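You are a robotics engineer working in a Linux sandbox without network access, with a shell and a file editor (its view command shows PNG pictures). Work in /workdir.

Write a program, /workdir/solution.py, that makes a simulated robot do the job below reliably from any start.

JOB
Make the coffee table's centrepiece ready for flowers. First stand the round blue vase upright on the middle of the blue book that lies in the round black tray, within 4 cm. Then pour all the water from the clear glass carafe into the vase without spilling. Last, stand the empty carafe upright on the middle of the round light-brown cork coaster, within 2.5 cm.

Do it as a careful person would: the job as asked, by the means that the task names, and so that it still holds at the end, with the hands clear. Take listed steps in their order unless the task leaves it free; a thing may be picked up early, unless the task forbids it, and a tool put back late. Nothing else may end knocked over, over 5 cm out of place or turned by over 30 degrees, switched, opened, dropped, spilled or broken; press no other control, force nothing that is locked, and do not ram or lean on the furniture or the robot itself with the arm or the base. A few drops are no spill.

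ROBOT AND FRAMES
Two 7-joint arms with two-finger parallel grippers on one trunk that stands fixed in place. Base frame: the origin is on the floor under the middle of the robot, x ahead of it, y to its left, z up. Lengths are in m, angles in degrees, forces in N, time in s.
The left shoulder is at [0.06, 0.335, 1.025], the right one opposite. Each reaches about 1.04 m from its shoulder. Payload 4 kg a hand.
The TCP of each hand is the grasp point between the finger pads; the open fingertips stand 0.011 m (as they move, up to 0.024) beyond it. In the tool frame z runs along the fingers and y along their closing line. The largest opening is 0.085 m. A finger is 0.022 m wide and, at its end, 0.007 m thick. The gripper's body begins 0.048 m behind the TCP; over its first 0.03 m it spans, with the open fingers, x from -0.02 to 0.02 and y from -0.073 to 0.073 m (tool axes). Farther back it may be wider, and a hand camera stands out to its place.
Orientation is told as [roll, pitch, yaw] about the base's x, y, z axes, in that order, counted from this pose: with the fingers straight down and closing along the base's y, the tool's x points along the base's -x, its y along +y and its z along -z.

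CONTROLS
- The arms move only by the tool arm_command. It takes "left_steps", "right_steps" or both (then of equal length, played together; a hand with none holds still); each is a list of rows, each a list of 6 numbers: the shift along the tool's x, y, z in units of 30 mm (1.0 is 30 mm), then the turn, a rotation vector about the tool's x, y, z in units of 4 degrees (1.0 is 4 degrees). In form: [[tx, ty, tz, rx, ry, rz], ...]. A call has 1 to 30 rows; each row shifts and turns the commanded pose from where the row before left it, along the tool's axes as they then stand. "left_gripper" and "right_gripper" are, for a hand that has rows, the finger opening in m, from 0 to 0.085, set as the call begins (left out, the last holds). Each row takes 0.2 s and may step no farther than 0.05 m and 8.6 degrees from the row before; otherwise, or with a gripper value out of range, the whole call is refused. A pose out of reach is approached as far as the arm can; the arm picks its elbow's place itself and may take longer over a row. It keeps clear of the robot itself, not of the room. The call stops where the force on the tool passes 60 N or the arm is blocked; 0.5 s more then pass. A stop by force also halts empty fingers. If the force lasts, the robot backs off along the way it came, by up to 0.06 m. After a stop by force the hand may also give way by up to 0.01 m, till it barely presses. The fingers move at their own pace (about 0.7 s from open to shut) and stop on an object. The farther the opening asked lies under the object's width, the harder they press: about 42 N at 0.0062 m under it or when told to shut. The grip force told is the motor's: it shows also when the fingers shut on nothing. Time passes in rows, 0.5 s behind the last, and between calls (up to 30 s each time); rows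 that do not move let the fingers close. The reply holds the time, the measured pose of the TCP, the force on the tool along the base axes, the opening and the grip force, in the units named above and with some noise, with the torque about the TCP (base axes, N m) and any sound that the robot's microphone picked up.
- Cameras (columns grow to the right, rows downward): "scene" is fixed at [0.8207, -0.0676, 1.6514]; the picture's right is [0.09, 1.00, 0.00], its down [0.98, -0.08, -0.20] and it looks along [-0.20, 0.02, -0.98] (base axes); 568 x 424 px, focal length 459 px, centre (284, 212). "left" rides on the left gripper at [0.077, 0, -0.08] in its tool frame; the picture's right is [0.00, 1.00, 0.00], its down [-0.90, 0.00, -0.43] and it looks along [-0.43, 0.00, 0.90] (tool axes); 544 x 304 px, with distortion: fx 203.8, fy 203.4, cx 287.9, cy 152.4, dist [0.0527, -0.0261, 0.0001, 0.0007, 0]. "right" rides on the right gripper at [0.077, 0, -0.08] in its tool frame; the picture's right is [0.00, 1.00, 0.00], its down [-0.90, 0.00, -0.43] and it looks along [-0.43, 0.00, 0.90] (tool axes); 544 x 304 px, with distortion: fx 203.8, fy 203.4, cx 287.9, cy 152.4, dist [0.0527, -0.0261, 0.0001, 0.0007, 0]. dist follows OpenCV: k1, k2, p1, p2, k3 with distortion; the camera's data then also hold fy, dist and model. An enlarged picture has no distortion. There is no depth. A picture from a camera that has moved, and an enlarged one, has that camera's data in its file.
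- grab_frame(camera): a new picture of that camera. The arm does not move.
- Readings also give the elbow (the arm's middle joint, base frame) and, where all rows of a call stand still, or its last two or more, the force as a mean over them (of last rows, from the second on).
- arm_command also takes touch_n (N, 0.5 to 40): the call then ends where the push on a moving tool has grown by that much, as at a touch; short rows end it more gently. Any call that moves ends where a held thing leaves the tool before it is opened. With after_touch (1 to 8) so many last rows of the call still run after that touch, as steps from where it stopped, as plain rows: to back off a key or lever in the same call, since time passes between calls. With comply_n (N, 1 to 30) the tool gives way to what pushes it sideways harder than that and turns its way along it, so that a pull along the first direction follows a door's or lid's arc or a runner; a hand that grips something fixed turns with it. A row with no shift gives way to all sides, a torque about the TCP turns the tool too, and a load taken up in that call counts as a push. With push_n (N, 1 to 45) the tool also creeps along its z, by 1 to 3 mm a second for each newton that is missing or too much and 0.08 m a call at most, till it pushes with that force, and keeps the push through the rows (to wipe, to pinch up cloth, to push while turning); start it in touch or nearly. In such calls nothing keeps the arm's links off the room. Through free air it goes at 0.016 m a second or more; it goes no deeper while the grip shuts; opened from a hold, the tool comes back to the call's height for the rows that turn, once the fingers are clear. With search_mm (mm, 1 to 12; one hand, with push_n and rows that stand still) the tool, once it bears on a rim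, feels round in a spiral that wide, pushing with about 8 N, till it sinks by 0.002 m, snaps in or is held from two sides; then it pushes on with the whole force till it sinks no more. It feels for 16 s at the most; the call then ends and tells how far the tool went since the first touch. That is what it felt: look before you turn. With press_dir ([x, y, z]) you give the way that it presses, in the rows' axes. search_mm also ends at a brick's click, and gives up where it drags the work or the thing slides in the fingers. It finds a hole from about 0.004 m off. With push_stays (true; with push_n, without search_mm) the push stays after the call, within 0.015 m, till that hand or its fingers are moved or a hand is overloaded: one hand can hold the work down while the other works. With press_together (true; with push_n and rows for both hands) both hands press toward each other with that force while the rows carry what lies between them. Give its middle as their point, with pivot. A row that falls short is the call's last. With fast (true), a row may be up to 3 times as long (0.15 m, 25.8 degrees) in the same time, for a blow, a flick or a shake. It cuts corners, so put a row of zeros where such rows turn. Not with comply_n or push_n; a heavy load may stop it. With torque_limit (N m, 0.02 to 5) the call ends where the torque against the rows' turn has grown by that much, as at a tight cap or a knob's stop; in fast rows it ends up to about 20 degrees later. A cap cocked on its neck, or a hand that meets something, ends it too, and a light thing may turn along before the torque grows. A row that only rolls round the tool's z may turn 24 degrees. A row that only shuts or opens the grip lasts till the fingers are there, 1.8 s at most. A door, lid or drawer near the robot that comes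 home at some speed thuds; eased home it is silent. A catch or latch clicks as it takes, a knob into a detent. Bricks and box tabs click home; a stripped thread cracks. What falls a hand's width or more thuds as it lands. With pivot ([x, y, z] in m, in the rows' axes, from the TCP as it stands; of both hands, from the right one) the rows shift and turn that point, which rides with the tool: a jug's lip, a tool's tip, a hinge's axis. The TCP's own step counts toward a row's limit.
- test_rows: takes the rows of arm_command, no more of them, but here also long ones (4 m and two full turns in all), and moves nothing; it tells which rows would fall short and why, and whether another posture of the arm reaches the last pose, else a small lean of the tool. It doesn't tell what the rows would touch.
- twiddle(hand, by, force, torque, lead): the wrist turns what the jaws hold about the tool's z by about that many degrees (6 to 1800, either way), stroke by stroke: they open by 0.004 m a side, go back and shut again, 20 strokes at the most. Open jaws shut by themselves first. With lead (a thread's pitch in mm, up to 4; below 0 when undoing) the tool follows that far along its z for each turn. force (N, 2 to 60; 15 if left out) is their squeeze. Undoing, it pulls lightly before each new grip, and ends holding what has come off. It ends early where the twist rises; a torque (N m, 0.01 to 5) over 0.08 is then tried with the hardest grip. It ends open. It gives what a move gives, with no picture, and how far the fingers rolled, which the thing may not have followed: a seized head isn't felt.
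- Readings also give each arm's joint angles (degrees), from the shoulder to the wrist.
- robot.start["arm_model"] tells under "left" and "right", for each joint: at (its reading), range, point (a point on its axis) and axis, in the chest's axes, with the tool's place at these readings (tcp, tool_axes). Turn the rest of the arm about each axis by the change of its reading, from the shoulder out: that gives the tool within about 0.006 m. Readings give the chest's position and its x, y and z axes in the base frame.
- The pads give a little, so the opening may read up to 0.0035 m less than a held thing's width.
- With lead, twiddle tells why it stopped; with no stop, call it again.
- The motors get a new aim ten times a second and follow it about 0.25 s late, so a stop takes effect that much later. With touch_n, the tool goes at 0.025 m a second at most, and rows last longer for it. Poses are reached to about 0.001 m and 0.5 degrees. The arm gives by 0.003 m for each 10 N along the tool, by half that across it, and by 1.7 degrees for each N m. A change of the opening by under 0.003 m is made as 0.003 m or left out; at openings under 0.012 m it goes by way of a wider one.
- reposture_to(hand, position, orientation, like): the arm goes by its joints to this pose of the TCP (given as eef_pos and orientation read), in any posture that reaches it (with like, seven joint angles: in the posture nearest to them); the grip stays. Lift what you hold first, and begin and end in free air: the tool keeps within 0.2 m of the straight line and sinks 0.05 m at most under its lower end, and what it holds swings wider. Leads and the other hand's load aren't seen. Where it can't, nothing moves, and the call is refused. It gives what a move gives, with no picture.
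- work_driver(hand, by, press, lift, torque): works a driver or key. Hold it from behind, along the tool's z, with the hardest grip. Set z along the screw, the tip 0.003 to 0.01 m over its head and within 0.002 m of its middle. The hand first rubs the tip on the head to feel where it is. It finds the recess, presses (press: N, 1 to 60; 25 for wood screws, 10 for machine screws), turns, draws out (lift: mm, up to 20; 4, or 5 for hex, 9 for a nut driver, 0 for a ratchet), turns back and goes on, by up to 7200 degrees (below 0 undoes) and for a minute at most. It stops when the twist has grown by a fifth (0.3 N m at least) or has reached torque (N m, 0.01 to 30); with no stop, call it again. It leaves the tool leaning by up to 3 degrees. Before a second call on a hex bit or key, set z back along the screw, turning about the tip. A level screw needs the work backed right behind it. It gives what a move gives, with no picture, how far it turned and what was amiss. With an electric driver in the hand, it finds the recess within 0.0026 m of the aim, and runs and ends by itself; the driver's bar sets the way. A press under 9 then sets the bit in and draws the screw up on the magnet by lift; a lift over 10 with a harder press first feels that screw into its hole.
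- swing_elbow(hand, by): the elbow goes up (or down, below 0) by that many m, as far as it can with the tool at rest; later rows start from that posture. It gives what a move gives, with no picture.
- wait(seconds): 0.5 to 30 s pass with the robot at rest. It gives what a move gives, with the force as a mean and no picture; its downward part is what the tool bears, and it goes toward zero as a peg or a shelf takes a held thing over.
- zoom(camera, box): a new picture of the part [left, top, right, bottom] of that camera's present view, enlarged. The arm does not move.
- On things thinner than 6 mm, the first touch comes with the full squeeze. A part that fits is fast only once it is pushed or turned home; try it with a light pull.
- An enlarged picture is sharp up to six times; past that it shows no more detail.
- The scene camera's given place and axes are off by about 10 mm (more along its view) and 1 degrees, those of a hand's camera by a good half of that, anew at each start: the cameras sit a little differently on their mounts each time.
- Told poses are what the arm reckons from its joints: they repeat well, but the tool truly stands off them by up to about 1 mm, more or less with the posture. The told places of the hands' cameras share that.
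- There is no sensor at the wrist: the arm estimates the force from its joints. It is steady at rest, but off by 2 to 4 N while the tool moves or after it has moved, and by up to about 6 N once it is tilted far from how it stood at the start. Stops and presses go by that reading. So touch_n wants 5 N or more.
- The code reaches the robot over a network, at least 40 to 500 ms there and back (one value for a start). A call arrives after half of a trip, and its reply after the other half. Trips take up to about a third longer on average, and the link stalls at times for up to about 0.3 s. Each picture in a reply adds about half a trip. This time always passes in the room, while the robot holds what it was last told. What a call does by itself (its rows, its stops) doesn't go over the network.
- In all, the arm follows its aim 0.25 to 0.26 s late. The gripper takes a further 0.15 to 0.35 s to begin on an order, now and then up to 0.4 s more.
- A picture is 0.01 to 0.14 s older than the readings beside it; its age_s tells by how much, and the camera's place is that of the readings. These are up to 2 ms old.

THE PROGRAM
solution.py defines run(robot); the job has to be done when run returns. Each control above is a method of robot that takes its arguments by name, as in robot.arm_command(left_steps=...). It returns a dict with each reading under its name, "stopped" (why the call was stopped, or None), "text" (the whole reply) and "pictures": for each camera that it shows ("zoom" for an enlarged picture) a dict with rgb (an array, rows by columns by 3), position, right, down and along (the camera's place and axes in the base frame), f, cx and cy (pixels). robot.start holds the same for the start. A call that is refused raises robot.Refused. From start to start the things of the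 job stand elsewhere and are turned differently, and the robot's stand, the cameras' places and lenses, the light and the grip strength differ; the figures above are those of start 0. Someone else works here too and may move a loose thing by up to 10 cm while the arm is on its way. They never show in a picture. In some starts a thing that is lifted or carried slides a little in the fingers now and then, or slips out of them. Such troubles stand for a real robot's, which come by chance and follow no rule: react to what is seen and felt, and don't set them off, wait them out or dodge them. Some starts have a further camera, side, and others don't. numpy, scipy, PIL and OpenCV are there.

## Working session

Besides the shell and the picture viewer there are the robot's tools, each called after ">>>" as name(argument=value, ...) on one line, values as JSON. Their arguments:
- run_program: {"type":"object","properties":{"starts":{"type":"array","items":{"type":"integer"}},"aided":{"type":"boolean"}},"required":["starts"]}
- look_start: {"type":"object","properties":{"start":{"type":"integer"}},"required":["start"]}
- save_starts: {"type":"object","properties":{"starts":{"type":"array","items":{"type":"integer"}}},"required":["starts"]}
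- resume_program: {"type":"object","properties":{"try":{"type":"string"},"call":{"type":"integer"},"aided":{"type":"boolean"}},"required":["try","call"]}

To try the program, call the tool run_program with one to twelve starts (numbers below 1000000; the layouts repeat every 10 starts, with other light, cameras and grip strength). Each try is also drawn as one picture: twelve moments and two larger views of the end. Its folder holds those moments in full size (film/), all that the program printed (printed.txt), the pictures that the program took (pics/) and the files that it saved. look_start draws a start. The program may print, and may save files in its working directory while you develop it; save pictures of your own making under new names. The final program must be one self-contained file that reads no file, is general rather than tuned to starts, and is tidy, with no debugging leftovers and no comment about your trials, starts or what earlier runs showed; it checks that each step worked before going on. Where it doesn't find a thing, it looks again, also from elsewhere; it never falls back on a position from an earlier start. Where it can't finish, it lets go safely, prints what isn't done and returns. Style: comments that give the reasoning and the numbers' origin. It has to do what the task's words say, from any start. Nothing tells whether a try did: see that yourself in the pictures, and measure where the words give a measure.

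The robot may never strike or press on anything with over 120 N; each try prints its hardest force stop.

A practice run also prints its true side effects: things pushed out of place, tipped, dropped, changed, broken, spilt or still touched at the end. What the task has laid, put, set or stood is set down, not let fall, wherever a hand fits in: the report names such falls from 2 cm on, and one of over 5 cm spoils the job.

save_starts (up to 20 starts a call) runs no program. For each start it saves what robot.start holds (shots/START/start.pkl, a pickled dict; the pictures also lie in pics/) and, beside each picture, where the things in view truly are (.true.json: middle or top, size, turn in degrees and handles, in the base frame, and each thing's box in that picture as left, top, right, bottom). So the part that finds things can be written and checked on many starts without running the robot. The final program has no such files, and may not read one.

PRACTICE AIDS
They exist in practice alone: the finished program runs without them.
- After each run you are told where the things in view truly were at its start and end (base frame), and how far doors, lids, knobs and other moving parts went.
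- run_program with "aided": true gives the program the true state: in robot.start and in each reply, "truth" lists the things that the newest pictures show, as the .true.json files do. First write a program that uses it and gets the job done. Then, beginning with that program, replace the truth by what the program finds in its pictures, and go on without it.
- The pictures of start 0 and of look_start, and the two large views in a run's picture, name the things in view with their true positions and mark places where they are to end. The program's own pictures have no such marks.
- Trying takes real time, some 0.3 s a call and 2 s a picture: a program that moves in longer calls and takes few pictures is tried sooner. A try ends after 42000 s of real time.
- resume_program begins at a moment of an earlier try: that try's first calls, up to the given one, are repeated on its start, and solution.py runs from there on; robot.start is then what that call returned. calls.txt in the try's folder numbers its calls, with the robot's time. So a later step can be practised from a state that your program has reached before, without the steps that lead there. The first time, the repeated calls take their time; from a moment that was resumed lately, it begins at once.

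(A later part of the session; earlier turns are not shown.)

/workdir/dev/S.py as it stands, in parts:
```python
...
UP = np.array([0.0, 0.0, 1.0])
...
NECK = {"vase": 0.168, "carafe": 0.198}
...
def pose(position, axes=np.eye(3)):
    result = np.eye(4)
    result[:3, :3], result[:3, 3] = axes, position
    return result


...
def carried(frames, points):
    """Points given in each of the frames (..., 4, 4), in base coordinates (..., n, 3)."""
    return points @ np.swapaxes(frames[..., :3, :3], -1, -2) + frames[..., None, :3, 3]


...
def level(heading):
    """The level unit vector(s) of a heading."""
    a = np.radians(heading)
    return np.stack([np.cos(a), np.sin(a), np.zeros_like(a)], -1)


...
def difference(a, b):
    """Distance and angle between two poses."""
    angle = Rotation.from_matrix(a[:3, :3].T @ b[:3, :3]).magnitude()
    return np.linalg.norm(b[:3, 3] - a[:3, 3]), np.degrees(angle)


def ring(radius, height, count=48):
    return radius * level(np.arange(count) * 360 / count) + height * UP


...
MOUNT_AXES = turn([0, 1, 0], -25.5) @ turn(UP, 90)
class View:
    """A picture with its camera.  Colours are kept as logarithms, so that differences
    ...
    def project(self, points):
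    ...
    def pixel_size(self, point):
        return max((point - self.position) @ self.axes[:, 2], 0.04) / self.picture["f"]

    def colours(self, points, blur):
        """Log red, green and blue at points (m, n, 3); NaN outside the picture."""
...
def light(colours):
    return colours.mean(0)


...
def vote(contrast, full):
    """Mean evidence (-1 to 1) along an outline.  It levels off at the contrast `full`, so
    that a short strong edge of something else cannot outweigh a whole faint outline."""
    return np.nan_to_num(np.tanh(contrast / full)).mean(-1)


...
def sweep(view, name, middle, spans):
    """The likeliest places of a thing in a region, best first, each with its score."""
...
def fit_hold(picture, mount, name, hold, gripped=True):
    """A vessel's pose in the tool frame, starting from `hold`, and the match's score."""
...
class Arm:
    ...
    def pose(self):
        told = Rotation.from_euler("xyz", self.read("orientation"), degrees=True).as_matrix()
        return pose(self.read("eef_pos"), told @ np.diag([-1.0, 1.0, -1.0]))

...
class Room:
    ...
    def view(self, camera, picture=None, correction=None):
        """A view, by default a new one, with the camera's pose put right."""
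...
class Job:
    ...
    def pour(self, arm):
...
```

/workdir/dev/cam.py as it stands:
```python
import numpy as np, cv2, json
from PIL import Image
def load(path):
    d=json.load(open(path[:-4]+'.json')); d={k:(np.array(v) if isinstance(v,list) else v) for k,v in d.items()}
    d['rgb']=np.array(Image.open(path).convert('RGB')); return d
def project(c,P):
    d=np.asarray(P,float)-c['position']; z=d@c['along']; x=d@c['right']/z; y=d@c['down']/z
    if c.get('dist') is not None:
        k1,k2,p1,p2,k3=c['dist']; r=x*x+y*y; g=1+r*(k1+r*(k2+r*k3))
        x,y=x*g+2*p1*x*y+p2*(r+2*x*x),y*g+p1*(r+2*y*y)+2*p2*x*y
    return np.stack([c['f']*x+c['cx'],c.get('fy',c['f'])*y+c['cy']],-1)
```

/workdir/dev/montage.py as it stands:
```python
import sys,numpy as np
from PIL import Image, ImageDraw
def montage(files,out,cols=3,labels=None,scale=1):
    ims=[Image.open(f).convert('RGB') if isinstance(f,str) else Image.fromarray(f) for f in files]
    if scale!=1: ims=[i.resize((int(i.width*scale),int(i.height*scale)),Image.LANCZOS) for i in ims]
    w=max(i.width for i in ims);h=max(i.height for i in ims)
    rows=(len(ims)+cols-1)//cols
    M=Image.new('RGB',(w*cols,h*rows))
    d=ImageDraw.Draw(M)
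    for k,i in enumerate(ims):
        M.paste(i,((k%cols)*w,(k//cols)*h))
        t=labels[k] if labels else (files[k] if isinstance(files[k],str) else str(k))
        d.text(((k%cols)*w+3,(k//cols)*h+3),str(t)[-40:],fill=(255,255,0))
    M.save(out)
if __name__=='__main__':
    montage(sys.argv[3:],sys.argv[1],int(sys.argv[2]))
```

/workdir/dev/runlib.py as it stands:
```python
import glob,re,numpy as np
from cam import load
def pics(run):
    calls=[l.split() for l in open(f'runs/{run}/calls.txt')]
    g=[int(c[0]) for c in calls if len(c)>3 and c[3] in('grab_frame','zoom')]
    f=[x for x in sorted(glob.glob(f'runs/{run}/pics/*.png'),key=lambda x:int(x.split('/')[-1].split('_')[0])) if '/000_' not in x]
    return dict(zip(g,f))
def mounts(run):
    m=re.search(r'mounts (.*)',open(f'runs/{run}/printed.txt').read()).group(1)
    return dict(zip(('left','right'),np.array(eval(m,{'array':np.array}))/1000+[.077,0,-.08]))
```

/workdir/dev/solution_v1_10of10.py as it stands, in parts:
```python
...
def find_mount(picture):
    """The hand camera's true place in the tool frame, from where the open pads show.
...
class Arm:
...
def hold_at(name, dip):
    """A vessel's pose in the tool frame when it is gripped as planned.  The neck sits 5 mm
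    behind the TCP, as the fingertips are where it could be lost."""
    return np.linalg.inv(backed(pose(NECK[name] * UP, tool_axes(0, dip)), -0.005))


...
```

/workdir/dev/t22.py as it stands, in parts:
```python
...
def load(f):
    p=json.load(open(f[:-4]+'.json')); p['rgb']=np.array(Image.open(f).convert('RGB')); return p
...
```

View /tmp/h.png

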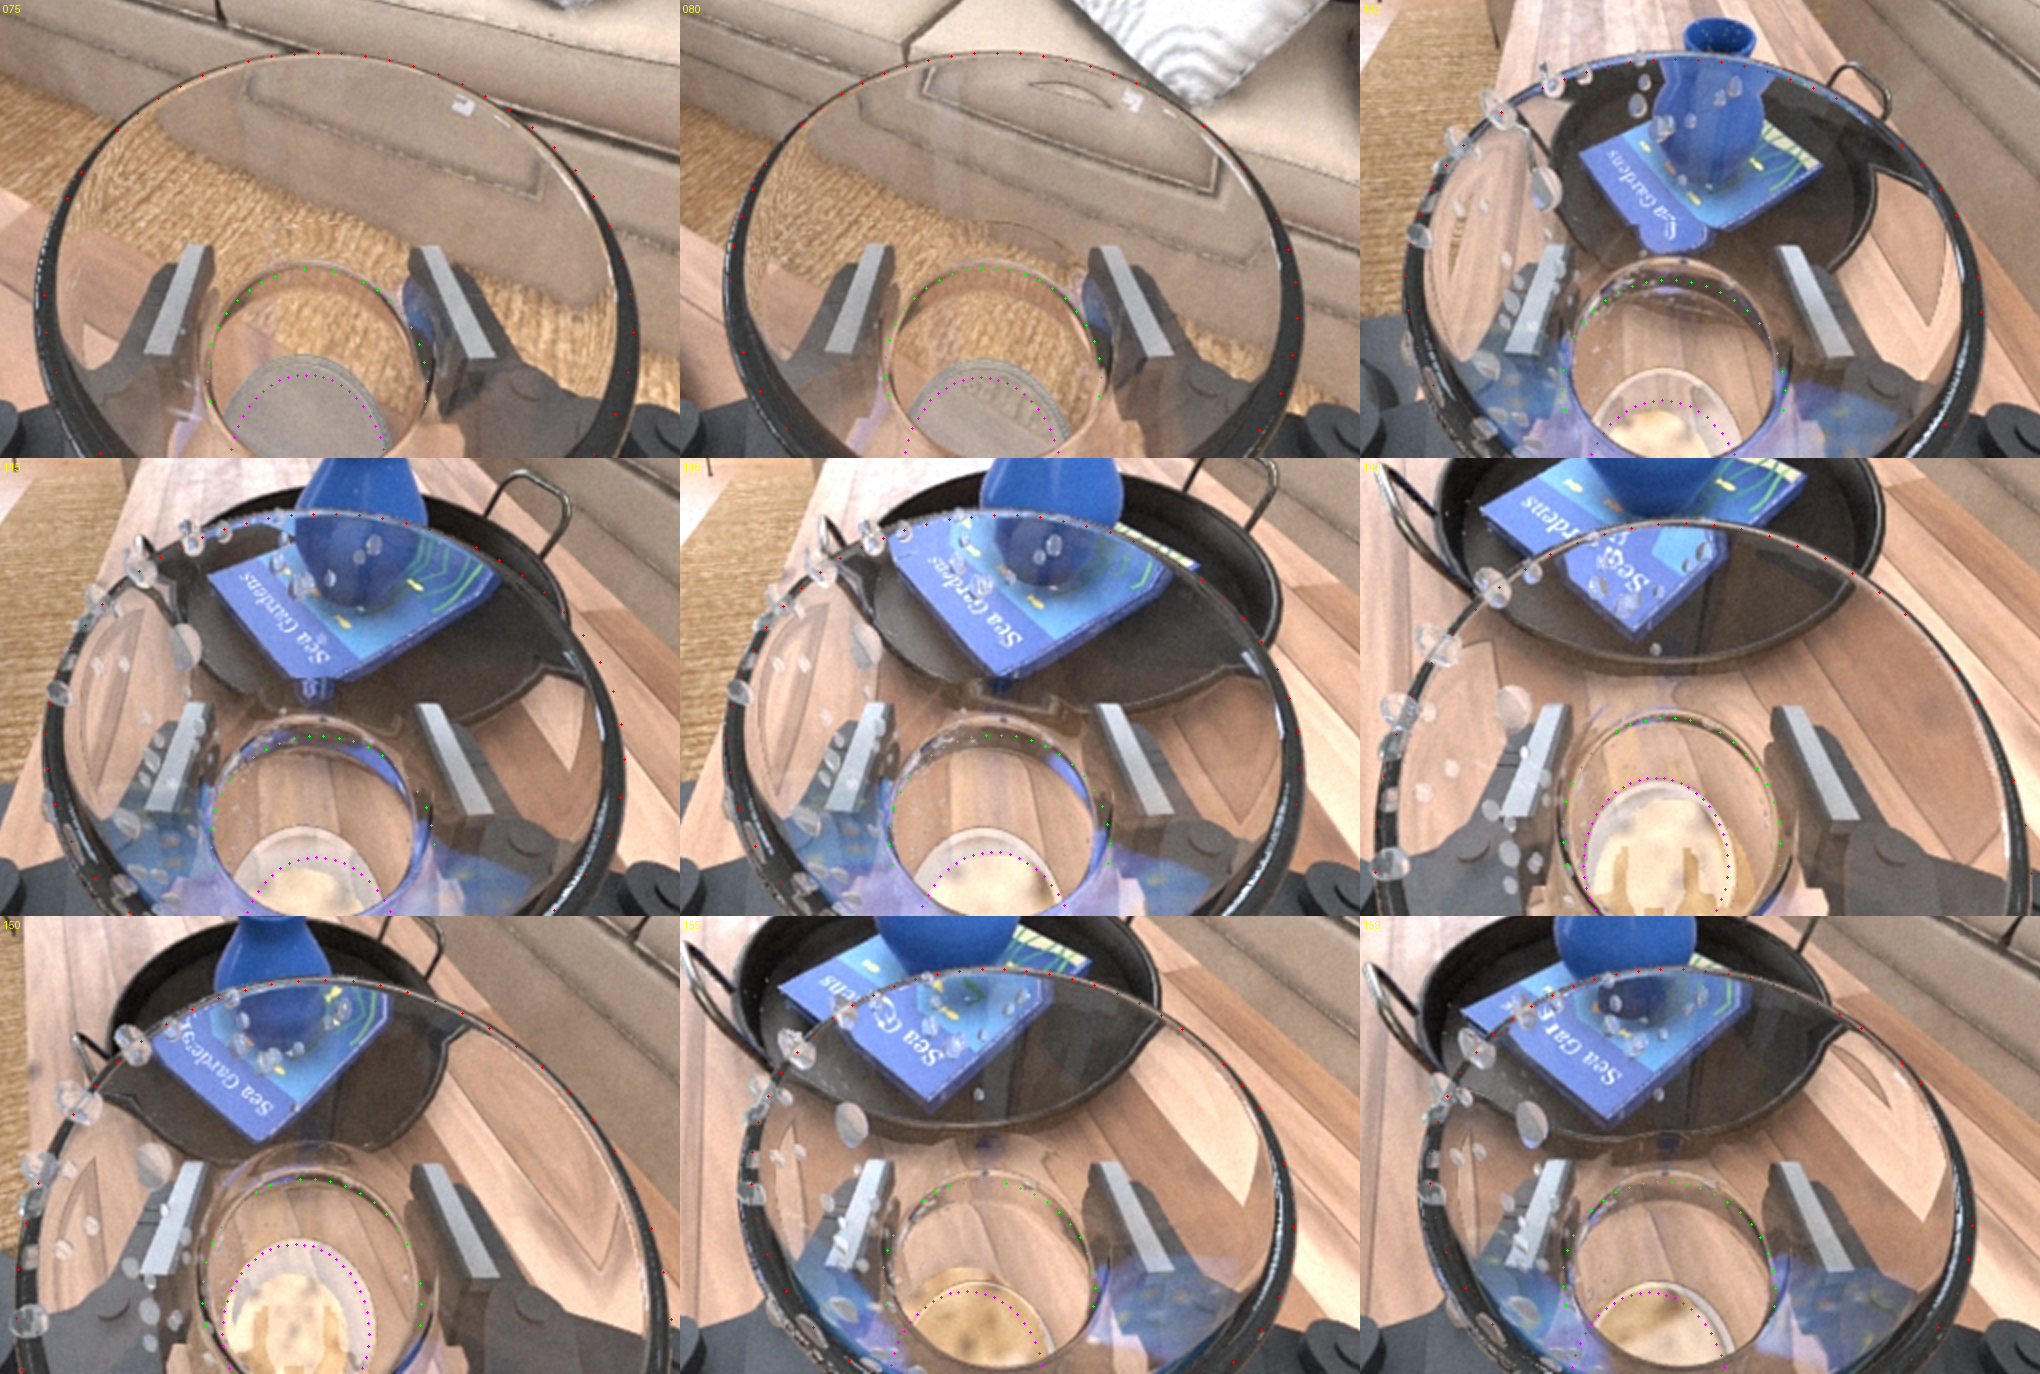

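```bash
cd /workdir && cp solution.py dev/solution_v1_10of10.py && cat dev/t15.py && ls runs | cut -d_ -f1 | uniq -c && nproc && grep -a -E 'hold|water|release|GRASP' runs/018_start73/printed.txt | tail -18
```

```text
# dataset of held vessels with their true centres in the tool frame
import sys,pickle; sys.path.insert(0,'dev')
from S import *
from runlib import *
D=pickle.load(open('dev/held_old.pkl','rb'))
for r in sorted(glob.glob('runs/01[4-9]*')+glob.glob('runs/0[2-9]*')):
    run=r[5:]
    try: P=pics(run); M=mounts(run)
    except Exception: continue
    for l in open(r+'/printed.txt'):
        g=re.search(r'GRASP (\w+) (\w+) (\d+)',l)
        if g: name,hand,dip=g[1],g[2],int(g[3]); prev=hold_at(name,dip)
        m=re.match(r'\[ *(\d+) +[\d.]+\] hold rim \[(.*?)\] lean \[(.*?)\] q ([-\d.]+) tilt (\d+) centre err \[(.*?)\] true tilt (\d+) w ([\d.]+)',l)
        if not m or int(m[1]) not in P: continue
        f=P[int(m[1])]; p=load(f); v=View(p)
        A=v.axes@MOUNT_AXES.T; T=pose(v.position-A@MOUNT,A)
        rim,lean,err=(np.array(m[i].split(),float) for i in (2,3,6))
        z=np.r_[np.radians(lean),0]; z[2]=np.sqrt(1-z@z)
        R=Rotation.align_vectors([z],[UP])[0].as_matrix()
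        d=pose(rim/1000+HEIGHT[name]*(UP-z),R); h=hold_at(name,dip)@d
        c=carried(h,HEIGHT[name]/2*UP)[0]-A.T@err/1000
        D.append(dict(run=run,call=int(m[1]),name=name,dip=dip,f=f,mount=M[hand],hold=h,prev=prev,centre=c,T=T,tilt=int(m[7]),w=float(m[8]),q=float(m[4])))
        prev=h
pickle.dump(D,open('dev/held.pkl','wb'))
for n in OUTLINE:
    E=np.array([(np.linalg.inv(d['hold'])@np.r_[d['centre'],1])[:3]-HEIGHT[n]/2*UP for d in D if d['name']==n])*1000
    print(n,len(E),E.mean(0),E.std(0),np.percentile(np.linalg.norm(E,axis=1),[50,90,95,99,100]))
    for d,e in zip([d for d in D if d['name']==n],E):
        if np.linalg.norm(e)>4.5 and d['run']>'014': print(d['run'],d['call'],e.round(1),d['q'],d['tilt'])
      1 002
      1 003
      1 004
      1 005
      1 006
      1 007
      1 009
      1 010
      4 011
      8 012
      1 013
     10 014
     12 015
     10 018
     10 019
2
[ 32  60.6] release foot [650.1 295.4 458. ] [0.457, 0.648] F [ 2.6 -0.8 -6.2]
[ 37  69.9] GRASP carafe right 22
[ 51  88.9] hold rim [ 1.9 -0.6  0.5] lean [ 0.7 -0.7] q 0.46 tilt 1 centre err [-0.7  1.1  0.1] true tilt 0 w 56.4 26.8 F [0.4 1.3 1.3]
[ 53  91.0] hold rim [ 0.  -0.9  0.5] lean [-0.2 -1. ] q 0.45 tilt 1 centre err [-1.1  1.1  0.6] true tilt 0 w 56.1 26.5 F [ 0.6  2.4 -5.2]
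[ 55  95.1] hold rim [ 1.5 -0.9  0.5] lean [ 1.4 -1. ] q 0.39 tilt 2 centre err [-2.5  0.3  0.6] true tilt 0 w 56.1 26.6 F [ 2.   4.3 -5.3]
[ 60 100.9] hold rim [ 0.5 -1.3  0.2] lean [-0.2 -1.2] q 0.41 tilt 1 centre err [-0.3  1.3  0.8] true tilt 2 w 56.1 26.2 F [ 1.6  3.1 -6. ]
[ 62 107.0] hold rim [1.1 0.2 0.5] lean [1.2 0.5] q 0.29 tilt 62 centre err [-2.1 -1.3  1.7] true tilt 61 w 56.1 26.2 F [-0.1  3.2 -4.8]
[ 64 111.1] hold rim [ 0.8 -0.5 -0.3] lean [-0.2  0.2] q 0.39 tilt 77 centre err [0.2 0.  1.2] true tilt 76 w 56.1 26.3 F [ 0.3  1.1 -6.5]
[ 66 116.7] hold rim [ 0.8 -1.3  0.2] lean [-0.5 -1.4] q 0.37 tilt 93 centre err [-1.1 -0.2 -2. ] true tilt 94 w 56.1 26.6 F [ 0.4  4.3 -4.8]
[ 68 122.5] hold rim [ 1.3 -0.5  0.2] lean [-0.2 -0.2] q 0.34 tilt 111 centre err [ 0.6  0.4 -0.3] true tilt 111 w 56.1 26.2 F [-0.3  1.2 -2.3]
[ 70 126.2] hold rim [ 1.2 -0.5  0.2] lean [ 0.2 -0.2] q 0.36 tilt 128 centre err [-0.8 -0.2 -0.3] true tilt 128 w 56.1 26.7 F [ 0.8  1.7 -5.1]
[ 72 128.4] water True 0
[ 73 128.4] hold rim [ 1.2 -0.5  0.2] lean [ 0.2 -0.2] q 0.36 tilt 128 centre err [-0.6 -0.   0.1] true tilt 128 w 56.1 26.1 F [ 0.3  1.8 -5.5]
[ 75 130.6] water False 0
[ 84 145.6] hold rim [ 1.1 -0.7  0.2] lean [ 0.7 -0.5] q 0.29 tilt 1 centre err [-0.5 -1.6  1.1] true tilt 1 w 56.1 25.9 F [ 0.   1.  -4.9]
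[ 86 148.6] hold rim [ 1.2 -0.8  0.2] lean [1.9 0. ] q 0.29 tilt 1 centre err [ 0.2 -4.5  0.1] true tilt 1 w 56.1 26.4 F [ 2.1  4.2 -2.9]
[ 89 153.0] hold rim [ 1.2 -0.7  0.2] lean [ 1.9 -0.2] q 0.28 tilt 0 centre err [ 0.1 -3.5  0.7] true tilt 2 w 56.1 26.9 F [ 2.8  3.5 -2.6]
[ 89 153.0] release foot [700.9 -54.5 437.7] [0.435, 0.69] F [ 2.8  3.5 -2.6]
```

```bash
cd /workdir && cat dev/S.py dev/runlib.py | head -50; sed -i "s#glob.glob('runs/01\[4-9\]\*')+glob.glob('runs/0\[2-9\]\*')#glob.glob('runs/01[4-8]*')#" dev/t15.py && timeout 500 python3 dev/t15.py | head -60
```

```text
"""Stand the vase on the book, pour the carafe into it, stand the carafe on the coaster.

Things are found by matching their known outlines to the pictures.  The fixed cameras give
their rough places; the camera of the working hand, calibrated on that hand's own finger
pads, gives the last millimetres and tells how a vessel sits in the grip.  Both vessels are
round and are taken by the neck, so the hand's heading is free at every step and is chosen
for reach and clearance.

Lengths are in m and angles in degrees.  A thing's place is the middle of its underside.
A pose is a 4 x 4 matrix in the base frame.
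"""
import itertools

import cv2
import numpy as np
from scipy.optimize import least_squares
from scipy.spatial.transform import Rotation

UP = np.array([0.0, 0.0, 1.0])
HANDS = ("left", "right")

# Sizes of the furniture and of the things.  The outlines (height, radius) of the two
# vessels were measured in side views.
TABLE_Z = 0.43
BOOK_Z = TABLE_Z + 0.005            # the tray's floor is 5 mm thick
BOOK_SIZE = (0.27, 0.21, 0.022)
TRAY_HEIGHT = 0.121                 # to the top of its handles
COASTER_RADIUS, COASTER_HEIGHT = 0.05, 0.006
OUTLINE = {
    "vase": np.array([(0, .036), (.015, .044), (.035, .056), (.055, .065), (.075, .0685),
                      (.09, .066), (.1, .062), (.12, .052), (.14, .0415), (.155, .034),
                      (.162, .033), (.17, .034), (.19, .037)]),
    "carafe": np.array([(0, .047), (.01, .049), (.11, .049), (.125, .046), (.15, .038),
                        (.18, .028), (.197, .027), (.215, .029), (.25, .037)]),
}
HEIGHT = {"vase": 0.19, "carafe": 0.25, "book": BOOK_SIZE[2], "coaster": COASTER_HEIGHT}
RIM_RADIUS = 0.0365                 # outside, the same on both vessels
# Height of the grasp: the waist of the neck, where the flare above keeps it from sliding.
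NECK = {"vase": 0.168, "carafe": 0.198}
MASS = {"vase": 1.0, "carafe": 0.8}                 # kg, from the force on the tool


class Trouble(Exception):
    """A step did not work out; the job is taken up again from what is then seen."""


# ---------------------------------------------------------------------------- geometry

def pose(position, axes=np.eye(3)):
    result = np.eye(4)
vase 302 [-0.72605088 -0.10660074  0.24831565] [1.65516971 0.79396547 1.00578963] [ 1.59370995  2.91633218  3.84636065  6.50666532 11.76605286]
014_start105 60 [ 4.3  1.3 -0.1] 0.5 3
014_start105 63 [4.8 0.8 0.2] 0.46 4
014_start106 27 [-3.7 -0.1  5.3] 0.39 1
014_start106 29 [-2.6 -0.7  5.5] 0.37 1
014_start106 32 [-10.    0.1  -6.1] 0.36 1
014_start106 35 [-1.2 -1.1  6.7] 0.28 5
014_start109 19 [-4.2  1.  -1.6] 0.7 0
018_start69 32 [ 5.5 -0.6  0.6] 0.55 1
018_start69 35 [ 6.  -2.5  0.5] 0.56 4
carafe 930 [-1.4885149   0.57999288 -0.23176096] [2.64280291 1.74131184 0.77802427] [ 2.39478578  4.50555213  5.40952793 10.23396204 30.92393895]
014_start100 55 [-3.8 -3.8  0.9] 0.5 1
014_start100 89 [-4.2 -1.8 -0.6] 0.4 1
014_start104 135 [ 4.  -2.3  0.3] 0.4 0
014_start109 51 [-4.4  0.9 -0.4] 0.53 0
014_start109 55 [-4.4  2.7 -0. ] 0.54 0
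015_start114 71 [ 5.2  1.7 -0.7] 0.36 1
015_start115 90 [-4.4  0.9  0.5] 0.44 3
015_start115 92 [-4.8  2.5  0.3] 0.43 3
015_start115 95 [-4.5  2.1 -0.7] 0.43 2
015_start118 53 [ 4.3  2.3 -0.5] 0.45 0
015_start118 55 [ 4.3  1.4 -0.6] 0.48 0
015_start6 123 [-6.6  0.3  0.4] 0.38 3
015_start6 129 [-5.7 -2.  -0.7] 0.44 4
015_start6 131 [-6.9 -0.8 -0.5] 0.42 2
015_start6 134 [-6.3 -1.6 -0.1] 0.41 2
018_start4 114 [8.6 1.  0.3] 0.26 91
018_start5 148 [ 3.5 -2.9 -0.5] 0.38 2
018_start58 67 [-10.    2.7   0.4] 0.31 1
018_start58 69 [-4.3 -2.4  0.5] 0.24 62
018_start58 95 [-3.4  3.5 -0.8] 0.34 2
018_start58 98 [-3.5  3.1 -1.1] 0.34 2
018_start67 64 [-5.3  0.4  0.7] 0.24 77
018_start67 66 [-4.9 -3.5 -0.1] 0.32 96
018_start67 70 [-4.4  1.1  0.1] 0.43 130
018_start73 86 [4.5 0.7 0. ] 0.29 1
```

```bash
cd /workdir && cp solution.py dev/S.py && cat dev/runlib.py && cat > dev/t23.py <<'E'
import sys,pickle; sys.path.insert(0,'dev')
from S import *
from runlib import *
from montage import montage
D=pickle.load(open('dev/held.pkl','rb'))
E=[];poured={}
for d in D:
    if d['name']!='carafe': continue
    if d['tilt']>120: poured[d['run']]=True
    d['empty']=poured.get(d['run'],False) and d['tilt']<15
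    rim=carried(d['hold'],0.25*UP)[0]; z=rim-d['centre']; z/=np.linalg.norm(z)
    R=Rotation.align_vectors([z],[d['hold'][:3,2]])[0].as_matrix()@d['hold'][:3,:3]
    d['true']=pose(rim-0.25*z,R)
    if d['empty']: E.append(d)
pickle.dump([d for d in D if d['name']=='carafe'],open('dev/heldc.pkl','wb'))
print(len(E),sorted({d['run'] for d in E}))
ims=[];labs=[];seen=set()
for d in E[::-1]:
    if d['run'] in seen: continue
    if (d['T']@d['true'])[2,3]<(0.5 if len(seen)%2 else 0.45): continue
    seen.add(d['run'])
    p=load(d['f']); v=View(p); inward=np.linalg.inv(d['true']); v.position,v.axes=carried(inward,d['mount'])[0],inward[:3,:3]@MOUNT_AXES
    im=cv2.resize(np.asarray(p['rgb'],np.uint8),None,fx=2,fy=2,interpolation=cv2.INTER_CUBIC)
    U=v.project(ring(.046,.008,24))
    for u in U: cv2.circle(im,tuple((u*2).astype(int)),1,(255,0,255),-1)
    cx=int(U[:,0].mean()*2)
    ims.append(im[608-240:,cx-140:cx+140]); labs.append(f"{d['run']} {d['call']} dip {d['dip']}")
montage(ims[:30],'/tmp/fl.png',6,labels=labs)
E
python3 dev/t23.py
```

```text
import glob,re,numpy as np
from cam import load
def pics(run):
    calls=[l.split() for l in open(f'runs/{run}/calls.txt')]
    g=[int(c[0]) for c in calls if len(c)>3 and c[3] in('grab_frame','zoom')]
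    f=[x for x in sorted(glob.glob(f'runs/{run}/pics/*.png'),key=lambda x:int(x.split('/')[-1].split('_')[0])) if '/000_' not in x]
    return dict(zip(g,f))
def mounts(run):
    m=re.search(r'mounts (.*)',open(f'runs/{run}/printed.txt').read()).group(1)
    return dict(zip(('left','right'),np.array(eval(m,{'array':np.array}))/1000+[.077,0,-.08]))
256 ['012_start0', '012_start12', '012_start4', '012_start5', '012_start6', '012_start7', '012_start9', '014_start100', '014_start101', '014_start102', '014_start103', '014_start104', '014_start105', '014_start106', '014_start107', '014_start108', '014_start109', '018_start23', '018_start4', '018_start5', '018_start58', '018_start6', '018_start65', '018_start67', '018_start69', '018_start70', '018_start73']
```

View /tmp/fl.png

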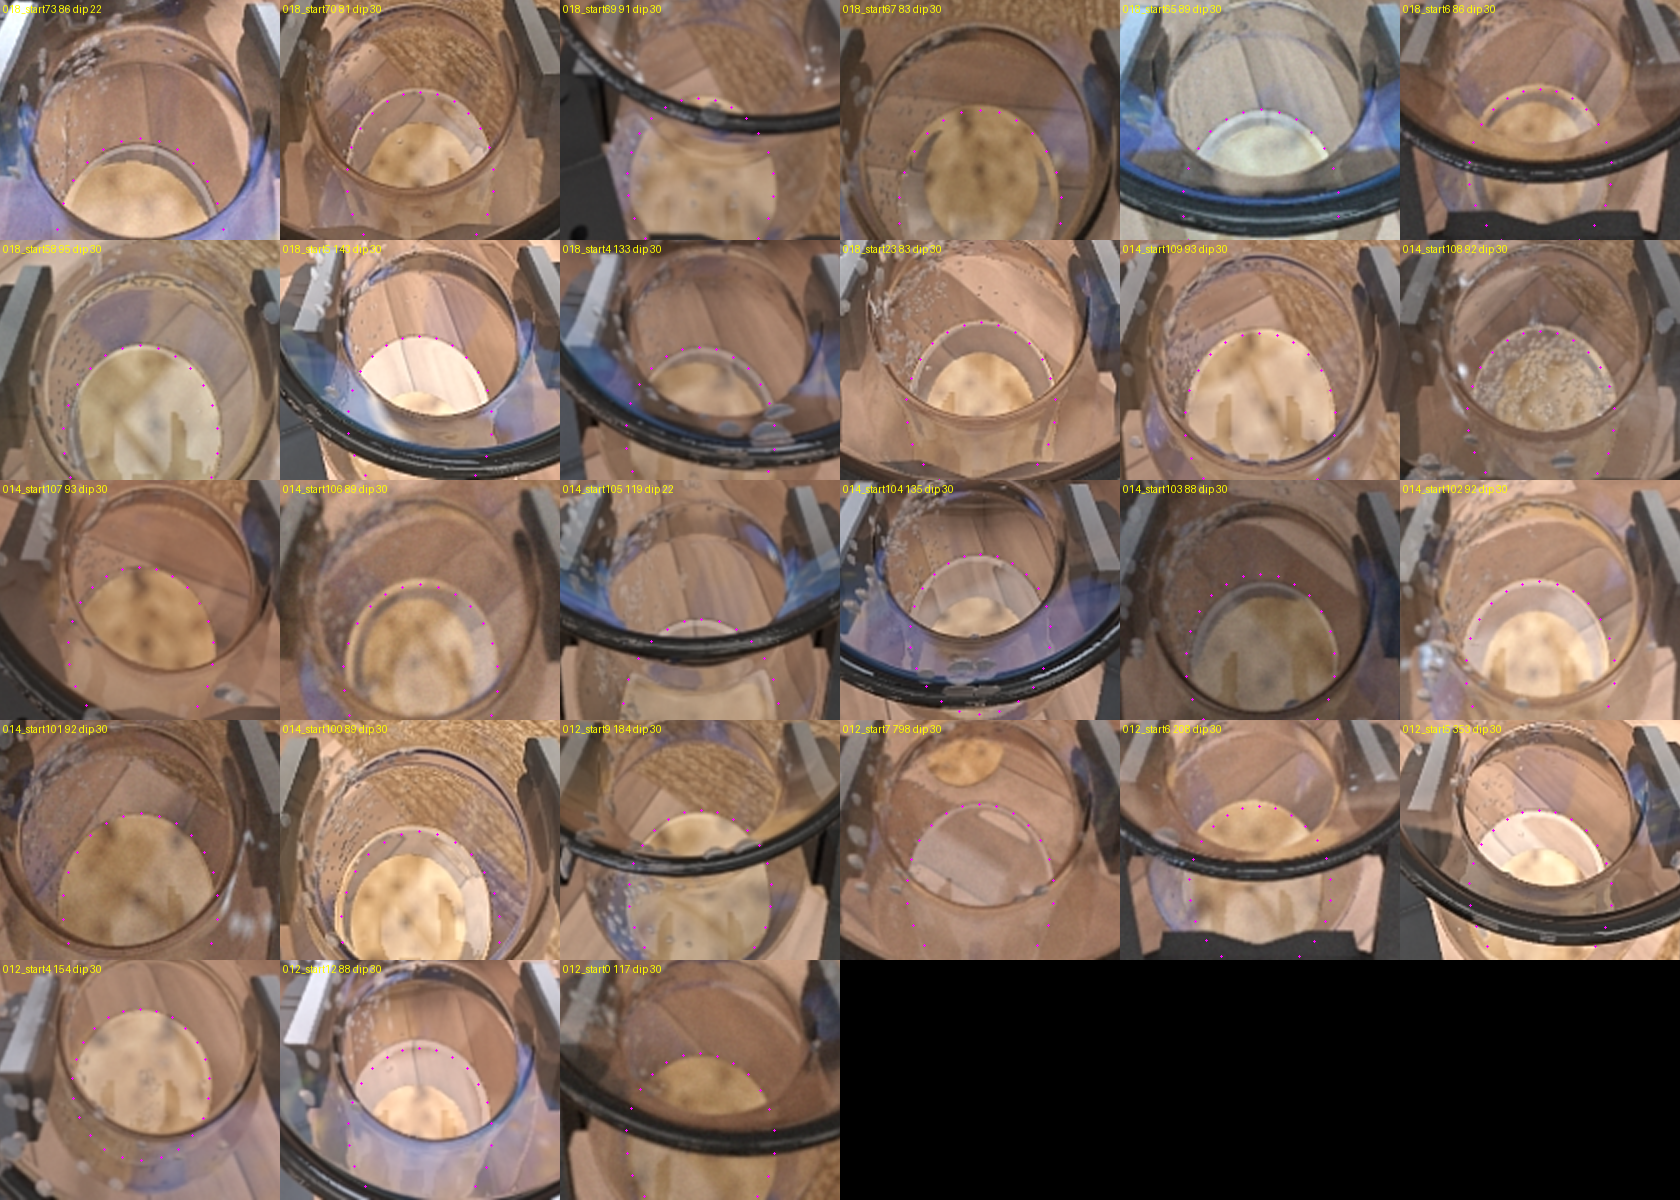

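```bash
cd /workdir && cat > dev/t24.py <<'E'
import sys,pickle; sys.path.insert(0,'dev')
import S
from S import *
from runlib import *
from multiprocessing import Pool
np.set_printoptions(precision=1,suppress=True,linewidth=200)
A=pickle.load(open('dev/heldc.pkl','rb'))
D=[d for d in A if d['empty'] and d['run']>'014']+[d for d in A if d['empty'] and d['run']<'014'][::7]
old=S.match_held
def make(w,full,arc,ch):
    def m(view,name,frames,step):
        outward=level(np.linspace(-arc,arc,48)); points=0.046*outward+0.008*UP
        pixel=view.pixel_size(points.mean(0)); doubt=step*(0.19/0.06); gap=max(0.0004+1.5*pixel,doubt)
        a,b=(view.colours(carried(frames,points+d*gap*outward),0.5*doubt/pixel) for d in(-1,1))
        c=light(a)-light(b) if ch=='l' else a[2]-b[2] if ch=='b' else a[1]-b[1]
        return old(view,name,frames,step)+w*vote(c,full)
    return m
def one(v):
    S.match_held=make(*v) if v else old
    E=[]
    for d in D:
        h,q=S.fit_hold(load(d['f']),d['mount'],'carafe',d['prev'])
        E.append((np.linalg.inv(d['true'])@h)[:3,3]*1000)
    E=np.array(E); n=np.linalg.norm(E[:,:2],axis=1)
    return f"{v} n {len(E)} mean {E.mean(0)} sd {E.std(0)} pct {np.percentile(n,[50,90,95,100])} "+' '.join(f"{d['run']}:{d['call']}{e}" for d,e,x in zip(D,E,n) if x>10)
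if __name__=='__main__':
    with Pool(2) as p:
        for r in p.imap(one,eval(sys.argv[1])): print(r,flush=True)
E
time OMP_NUM_THREADS=1 timeout 560 python3 dev/t24.py "[None,(0.2,0.15,80,'l'),(0.1,0.15,80,'l'),(0.2,0.15,80,'b')]"
```

```text
None n 88 mean [-0.2 -1.3 -0. ] sd [4.4 2.9 0.2] pct [ 4.7  7.9  8.9 10.1] 012_start5:137[ 9.4 -3.6 -0.7]
(0.2, 0.15, 80, 'l') n 88 mean [ 1.4  0.3 -0.1] sd [3.9 2.8 0.5] pct [ 3.   6.5  8.7 22.2] 018_start69:89[-21.   -7.2   1.5] 012_start5:221[14.8 12.9  0.8] 012_start9:138[ 9.5 -3.4 -1.3]
(0.1, 0.15, 80, 'l') n 88 mean [ 0.7 -0.2 -0.1] sd [3.5 2.6 0.3] pct [ 3.3  7.2  8.1 10.1] 012_start9:138[ 9.5 -3.4 -1.3]
(0.2, 0.15, 80, 'b') n 88 mean [ 1.1  0.2 -0.1] sd [3.3 2.2 0.5] pct [ 2.9  6.   7.2 14.6] 012_start5:221[-14.6  -0.3   0.6] 012_start9:138[10.4 -3.4 -1.3]
real	1m22.867s
user	2m29.649s
sys	0m10.133s
```

```bash
cd /workdir && cat > dev/t25.py <<'E'
import sys,glob,json,pickle,numpy as np
sys.path.insert(0,'dev')
import t24, S
from runlib import load,pics
class R: pass
END={200:[(717,-350)],201:[(735,-288)],202:[(607,-145)],203:[(697,-55)],204:[(541,-107),(558,-122)],205:[(511,-362)],206:[(657,-256)],207:[(854,-254)],208:[(710,-321)],209:[(592,-146)]}
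cases=[]
for st,ends in END.items():
    run=f'019_start{st}'; r=R(); r.start=pickle.load(open(f'shots/{st}/start.pkl','rb'))
    P=pics(run); calls=[l.split() for l in open(f'runs/{run}/calls.txt')]
    parks=[int(c[0]) for c in calls if c[3]=='reposture_to'][-len(ends):]
    for k,end in zip(parks,ends):
        fs=[P[c] for c in sorted(P) if c<k]; i=max(j for j,f in enumerate(fs) if 'scene' in f or 'side' in f)
        h=fs[-1][:-4].split('_')[-1]; fs=[f for f in fs[i+1:] if h in f]
        arm=S.Arm(r,h); mount=S.find_mount(r.start['pictures'][h])[0]
        v=S.View(r.start['pictures'][h]); cam=np.linalg.inv(arm.pose)@S.pose(v.position,v.axes)
        cases.append((st,fs,mount,cam,end))
def one(var):
    S.match_held=t24.make(*var) if var else t24.old
    out=[]
    for st,fs,mount,cam,end in cases:
        hold=None
        for f in fs:
            p=load(f); v=S.View(p); tool=S.pose(v.position,v.axes)@np.linalg.inv(cam)
            if hold is None: hold=S.hold_at('carafe',np.degrees(-np.arcsin(tool[2,2])))
            hold,q=S.fit_hold(p,mount,'carafe',hold)
        out.append(np.linalg.norm((tool@hold)[:2,3]*1000-end))
    return f'{var} {np.array(out)} mean {np.mean(out):.1f}'
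from multiprocessing import Pool
with Pool(2) as p:
    for r in p.imap(one,eval(sys.argv[1])): print(r,flush=True)
E
export OMP_NUM_THREADS=1; timeout 250 python3 dev/t25.py "[None,(0.2,0.15,80,'l'),(0.1,0.15,80,'l'),(0.2,0.15,80,'b'),(0.15,0.15,80,'b'),(0.15,0.1,70,'b'),(0.15,0.1,90,'b'),(0.1,0.1,80,'b')]"; timeout 300 python3 dev/t24.py "[(0.15,0.15,80,'b'),(0.15,0.1,70,'b'),(0.15,0.1,90,'b'),(0.1,0.1,80,'b')]"
```

```text
None [ 6.8  2.2  1.1  0.6 11.5  8.5  3.2  8.9  6.8  5.1  5.5] mean 5.5
(0.2, 0.15, 80, 'l') [3.1 2.2 2.9 2.3 2.6 2.7 2.3 6.3 2.3 2.5 5.5] mean 3.2
(0.1, 0.15, 80, 'l') [6.7 2.2 2.9 2.3 1.8 8.5 2.3 7.4 2.2 3.1 5.5] mean 4.1
(0.2, 0.15, 80, 'b') [3.  2.2 2.9 2.3 3.7 2.1 2.3 6.3 2.3 2.9 5.5] mean 3.2
(0.15, 0.15, 80, 'b') [3.  2.2 2.9 2.3 3.7 2.1 2.3 6.3 2.3 2.9 5.5] mean 3.2
(0.15, 0.1, 70, 'b') [70.5  2.2  2.9  2.3  0.3  4.1  2.3  6.3  2.3  3.1  4.8] mean 9.2
(0.15, 0.1, 90, 'b') [3.  2.2 2.9 2.6 2.6 2.1 2.3 6.3 2.3 3.1 5.2] mean 3.1
(0.1, 0.1, 80, 'b') [ 3.1  2.2  2.9  2.3  0.9 18.8  2.3  7.4  2.3  3.1  5.2] mean 4.6
(0.15, 0.15, 80, 'b') n 88 mean [ 1.   0.3 -0.1] sd [2.7 2.4 0.5] pct [3.1 5.7 6.5 9.9] 
(0.15, 0.1, 70, 'b') n 88 mean [ 1.3  0.2 -0.1] sd [2.9 2.4 0.5] pct [ 3.2  5.5  6.9 11.5] 014_start107:96[-10.6  -4.5   0.5] 012_start9:138[11.2  1.2 -1.3]
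(0.15, 0.1, 90, 'b') n 88 mean [ 1.5  0.2 -0.1] sd [4.  2.7 0.5] pct [ 3.2  6.   6.7 31.5] 012_start5:221[28.5 13.5  1.5] 012_start9:138[10.4 -3.4 -1.3]
(0.1, 0.1, 80, 'b') n 88 mean [ 0.6 -0.1 -0.1] sd [3.3 2.7 0.3] pct [ 3.3  6.7  7.8 10.1] 014_start104:135[-8.   6.3  0.2] 012_start7:442[-8.  -6.  -0.1]
```

```bash
cd /workdir && cat > dev/t26.py <<'E'
import sys; sys.argv=['','[]']; sys.path.insert(0,'dev')
import numpy as np, cv2, t24, t25, S
from runlib import load
from montage import montage
ims=[];labs=[]
def base(p,mount,hold):
    v=S.View(p); inward=np.linalg.inv(hold); v.position,v.axes=S.carried(inward,mount)[0],inward[:3,:3]@S.MOUNT_AXES
    im=cv2.resize(np.asarray(p['rgb'],np.uint8),None,fx=2,fy=2,interpolation=cv2.INTER_CUBIC)
    o=S.level(np.linspace(-115,115,24))
    for pts,c in((S.ring(.036,.25),(255,0,0)),(0.0265*o+(0.1865-0.3*0.0265*o[:,:1])*S.UP,(0,255,0)),(S.ring(.046,.008),(255,0,255))):
        for u in v.project(pts): cv2.circle(im,tuple((u*2).astype(int)),1,c,-1)
    return t24.old(v,'carafe',np.eye(4)[None],0.00025)[0], im[150:,280:900]
for k,var in((0,(0.15,0.1,70,'b')),(5,(0.1,0.1,80,'b'))):
    st,fs,mount,cam,end=t25.cases[k]
    for vv in (None,var):
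        S.match_held=t24.make(*vv) if vv else t24.old; hold=None
        for f in fs:
            p=load(f); v=S.View(p); tool=S.pose(v.position,v.axes)@np.linalg.inv(cam)
            if hold is None: hold=h0=S.hold_at('carafe',np.degrees(-np.arcsin(tool[2,2])))
            hold,q=S.fit_hold(p,mount,'carafe',hold); dd=np.linalg.inv(h0)@hold; b,im=base(p,mount,hold)
            print(st,vv,f[-13:],'rim',(S.carried(dd,0.25*S.UP)[0]-0.25*S.UP)*1000,'lean',np.degrees(dd[:2,2]),f'q {q:.2f} base {b:.3f}')
        ims.append(im);labs.append(f'{st} {vv}')
montage(ims,'/tmp/h.png',2,labels=labs)
E
OMP_NUM_THREADS=1 python3 dev/t26.py
```

```text
200 None 098_right.png rim [17.   0.5 -4.1] lean [10.2 -0.2] q 0.38 base 0.397
200 None 100_right.png rim [17.2  0.4 -3.9] lean [10.7 -0.7] q 0.38 base 0.388
200 None 103_right.png rim [17.2  0.4 -3.9] lean [10.7 -0.7] q 0.39 base 0.390
200 (0.15, 0.1, 70, 'b') 098_right.png rim [ 1.6 -1.5  1.2] lean [1.2 0. ] q 0.17 base 0.144
200 (0.15, 0.1, 70, 'b') 100_right.png rim [ 7.1  1.1 -4.4] lean [-8.3  1. ] q 0.20 base 0.123
200 (0.15, 0.1, 70, 'b') 103_right.png rim [17.4  0.8  1.9] lean [-5.2  1.9] q 0.24 base 0.167
204 None 150_right.png rim [ 0.2 -0.5 -0.5] lean [ 0.5 -0. ] q 0.32 base 0.317
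204 None 152_right.png rim [ 4.9 -1.7 -0.9] lean [ 4.3 -2.1] q 0.40 base 0.419
204 None 155_right.png rim [13.5 -1.8 -3.6] lean [ 9.3 -2.4] q 0.32 base 0.342
204 None 159_right.png rim [13.5 -1.8 -3.6] lean [ 9.3 -2.4] q 0.30 base 0.315
204 (0.1, 0.1, 80, 'b') 150_right.png rim [-0.  -1.1 -0.3] lean [-0.  -1.2] q 0.42 base 0.329
204 (0.1, 0.1, 80, 'b') 152_right.png rim [ 3.5 -1.1 -0.6] lean [ 3.3 -1.2] q 0.46 base 0.375
204 (0.1, 0.1, 80, 'b') 155_right.png rim [13.3 -2.1 -3.3] lean [ 9.5 -2.6] q 0.32 base 0.336
204 (0.1, 0.1, 80, 'b') 159_right.png rim [14.  -1.4 -2.7] lean [12.3 -2.4] q 0.30 base 0.289
```

View /tmp/h.png

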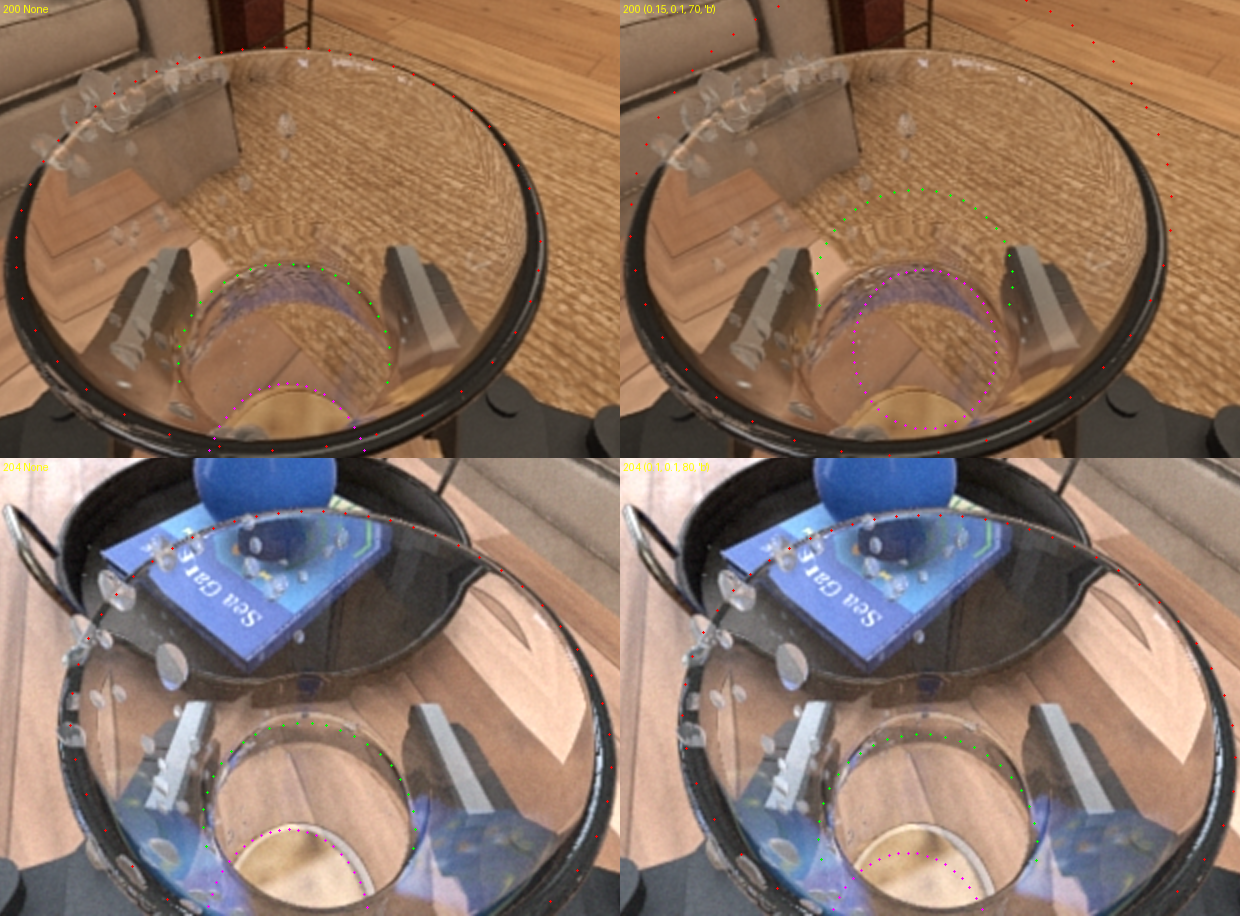

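```bash
cd /workdir && cmp solution.py runs/019_start200/solution.py && echo same && cat > dev/t27.py <<'E'
import sys,glob,pickle,numpy as np,cv2
sys.path.insert(0,'dev')
import S
from runlib import load,pics
from montage import montage
np.set_printoptions(precision=1,suppress=True,linewidth=200)
class R: pass
last=[];ends=[];pour=[];labs=[]
for st in range(200,210):
    run=f'019_start{st}'; r=R(); r.start=pickle.load(open(f'shots/{st}/start.pkl','rb'))
    P=pics(run); calls=[l.split() for l in open(f'runs/{run}/calls.txt')]
    parks=[int(c[0]) for c in calls if c[3]=='reposture_to'][1:]
    waits=[int(c[0]) for c in calls if c[3]=='wait']
    line=[]
    for k,(a,b) in enumerate(zip(parks,parks[1:])):
        name='carafe' if k else 'vase'
        fs=[P[c] for c in sorted(P) if a<c<b]; h=fs[-1][:-4].split('_')[-1]
        groups=[[]]
        for f in fs:
            if 'scene' in f: groups.append([])
            elif h in f: groups[-1].append(f)
        i=[len(g) for g in groups].index(8); fs=groups[i][5:]+sum(groups[i+1:],[])
        arm=S.Arm(r,h); mount=S.find_mount(r.start['pictures'][h])[0]
        v=S.View(r.start['pictures'][h]); cam=np.linalg.inv(arm.pose)@S.pose(v.position,v.axes)
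        hold=seat=None; neck=S.pose(S.NECK[name]*S.UP); worst=np.zeros(2)
        for f in fs:
            p=load(f); v=S.View(p); tool=S.pose(v.position,v.axes)@np.linalg.inv(cam)
            if hold is None: hold=S.hold_at(name,np.degrees(-np.arcsin(tool[2,2])))
            hold,q=S.fit_hold(p,mount,name,hold)
            if seat is None: seat=hold
            d,an=S.difference(seat@neck,hold@neck); worst=np.maximum(worst,[d*1000,an])
        line.append(f'{name} slid mm/deg {worst}')
    print(st,line,'waits',len(waits),flush=True)
    last.append(np.asarray(load(fs[-2])['rgb'],np.uint8)[40:,110:470]); labs.append(str(st))
    pour.append(np.asarray(load(P[waits[-1]+1])['rgb'],np.uint8)[40:,110:470])
    p=load(sorted(glob.glob(f'runs/{run}/pics/*scene.png'))[-1]); v=S.View(p)
    pl=S.sweep(v,'book',np.array([*S.WORK_MIDDLE,S.BOOK_Z]),S.WORK_SPANS)[0][0]; u=v.project(pl).astype(int)
    im=np.pad(np.asarray(p['rgb'],np.uint8),((200,200),(400,400),(0,0)))[u[1]+100:u[1]+330,u[0]+400-290:u[0]+400+100]
    ends.append(cv2.resize(im,None,fx=1.6,fy=1.6,interpolation=cv2.INTER_CUBIC))
montage(pour+last,'/tmp/e1.png',5,labels=labs*2); montage(ends,'/tmp/e2.png',3,labels=labs)
E
timeout 560 python3 dev/t27.py
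```

```text
same
200 ['vase slid mm/deg [0.  0.2]', 'carafe slid mm/deg [ 7.9 12. ]'] waits 1
201 ['vase slid mm/deg [3.5 0.7]', 'carafe slid mm/deg [2.1 3.6]'] waits 2
202 ['vase slid mm/deg [0.8 0.7]', 'carafe slid mm/deg [1.4 1.5]'] waits 1
203 ['vase slid mm/deg [2.5 0.8]', 'carafe slid mm/deg [1.6 2. ]'] waits 2
204 ['vase slid mm/deg [3.7 2.4]', 'carafe slid mm/deg [1.9 4.6]', 'carafe slid mm/deg [ 5.4 11. ]'] waits 2
205 ['vase slid mm/deg [3.8 2.4]', 'carafe slid mm/deg [5.7 1.9]'] waits 1
206 ['vase slid mm/deg [1.5 0.8]', 'carafe slid mm/deg [0.9 2. ]'] waits 2
207 ['vase slid mm/deg [0.3 0.3]', 'carafe slid mm/deg [1.5 2.3]'] waits 2
208 ['vase slid mm/deg [0.3 0.5]', 'carafe slid mm/deg [0.9 2.2]'] waits 2
209 ['vase slid mm/deg [2.4 1.2]', 'carafe slid mm/deg [2.3 2.2]'] waits 1
```

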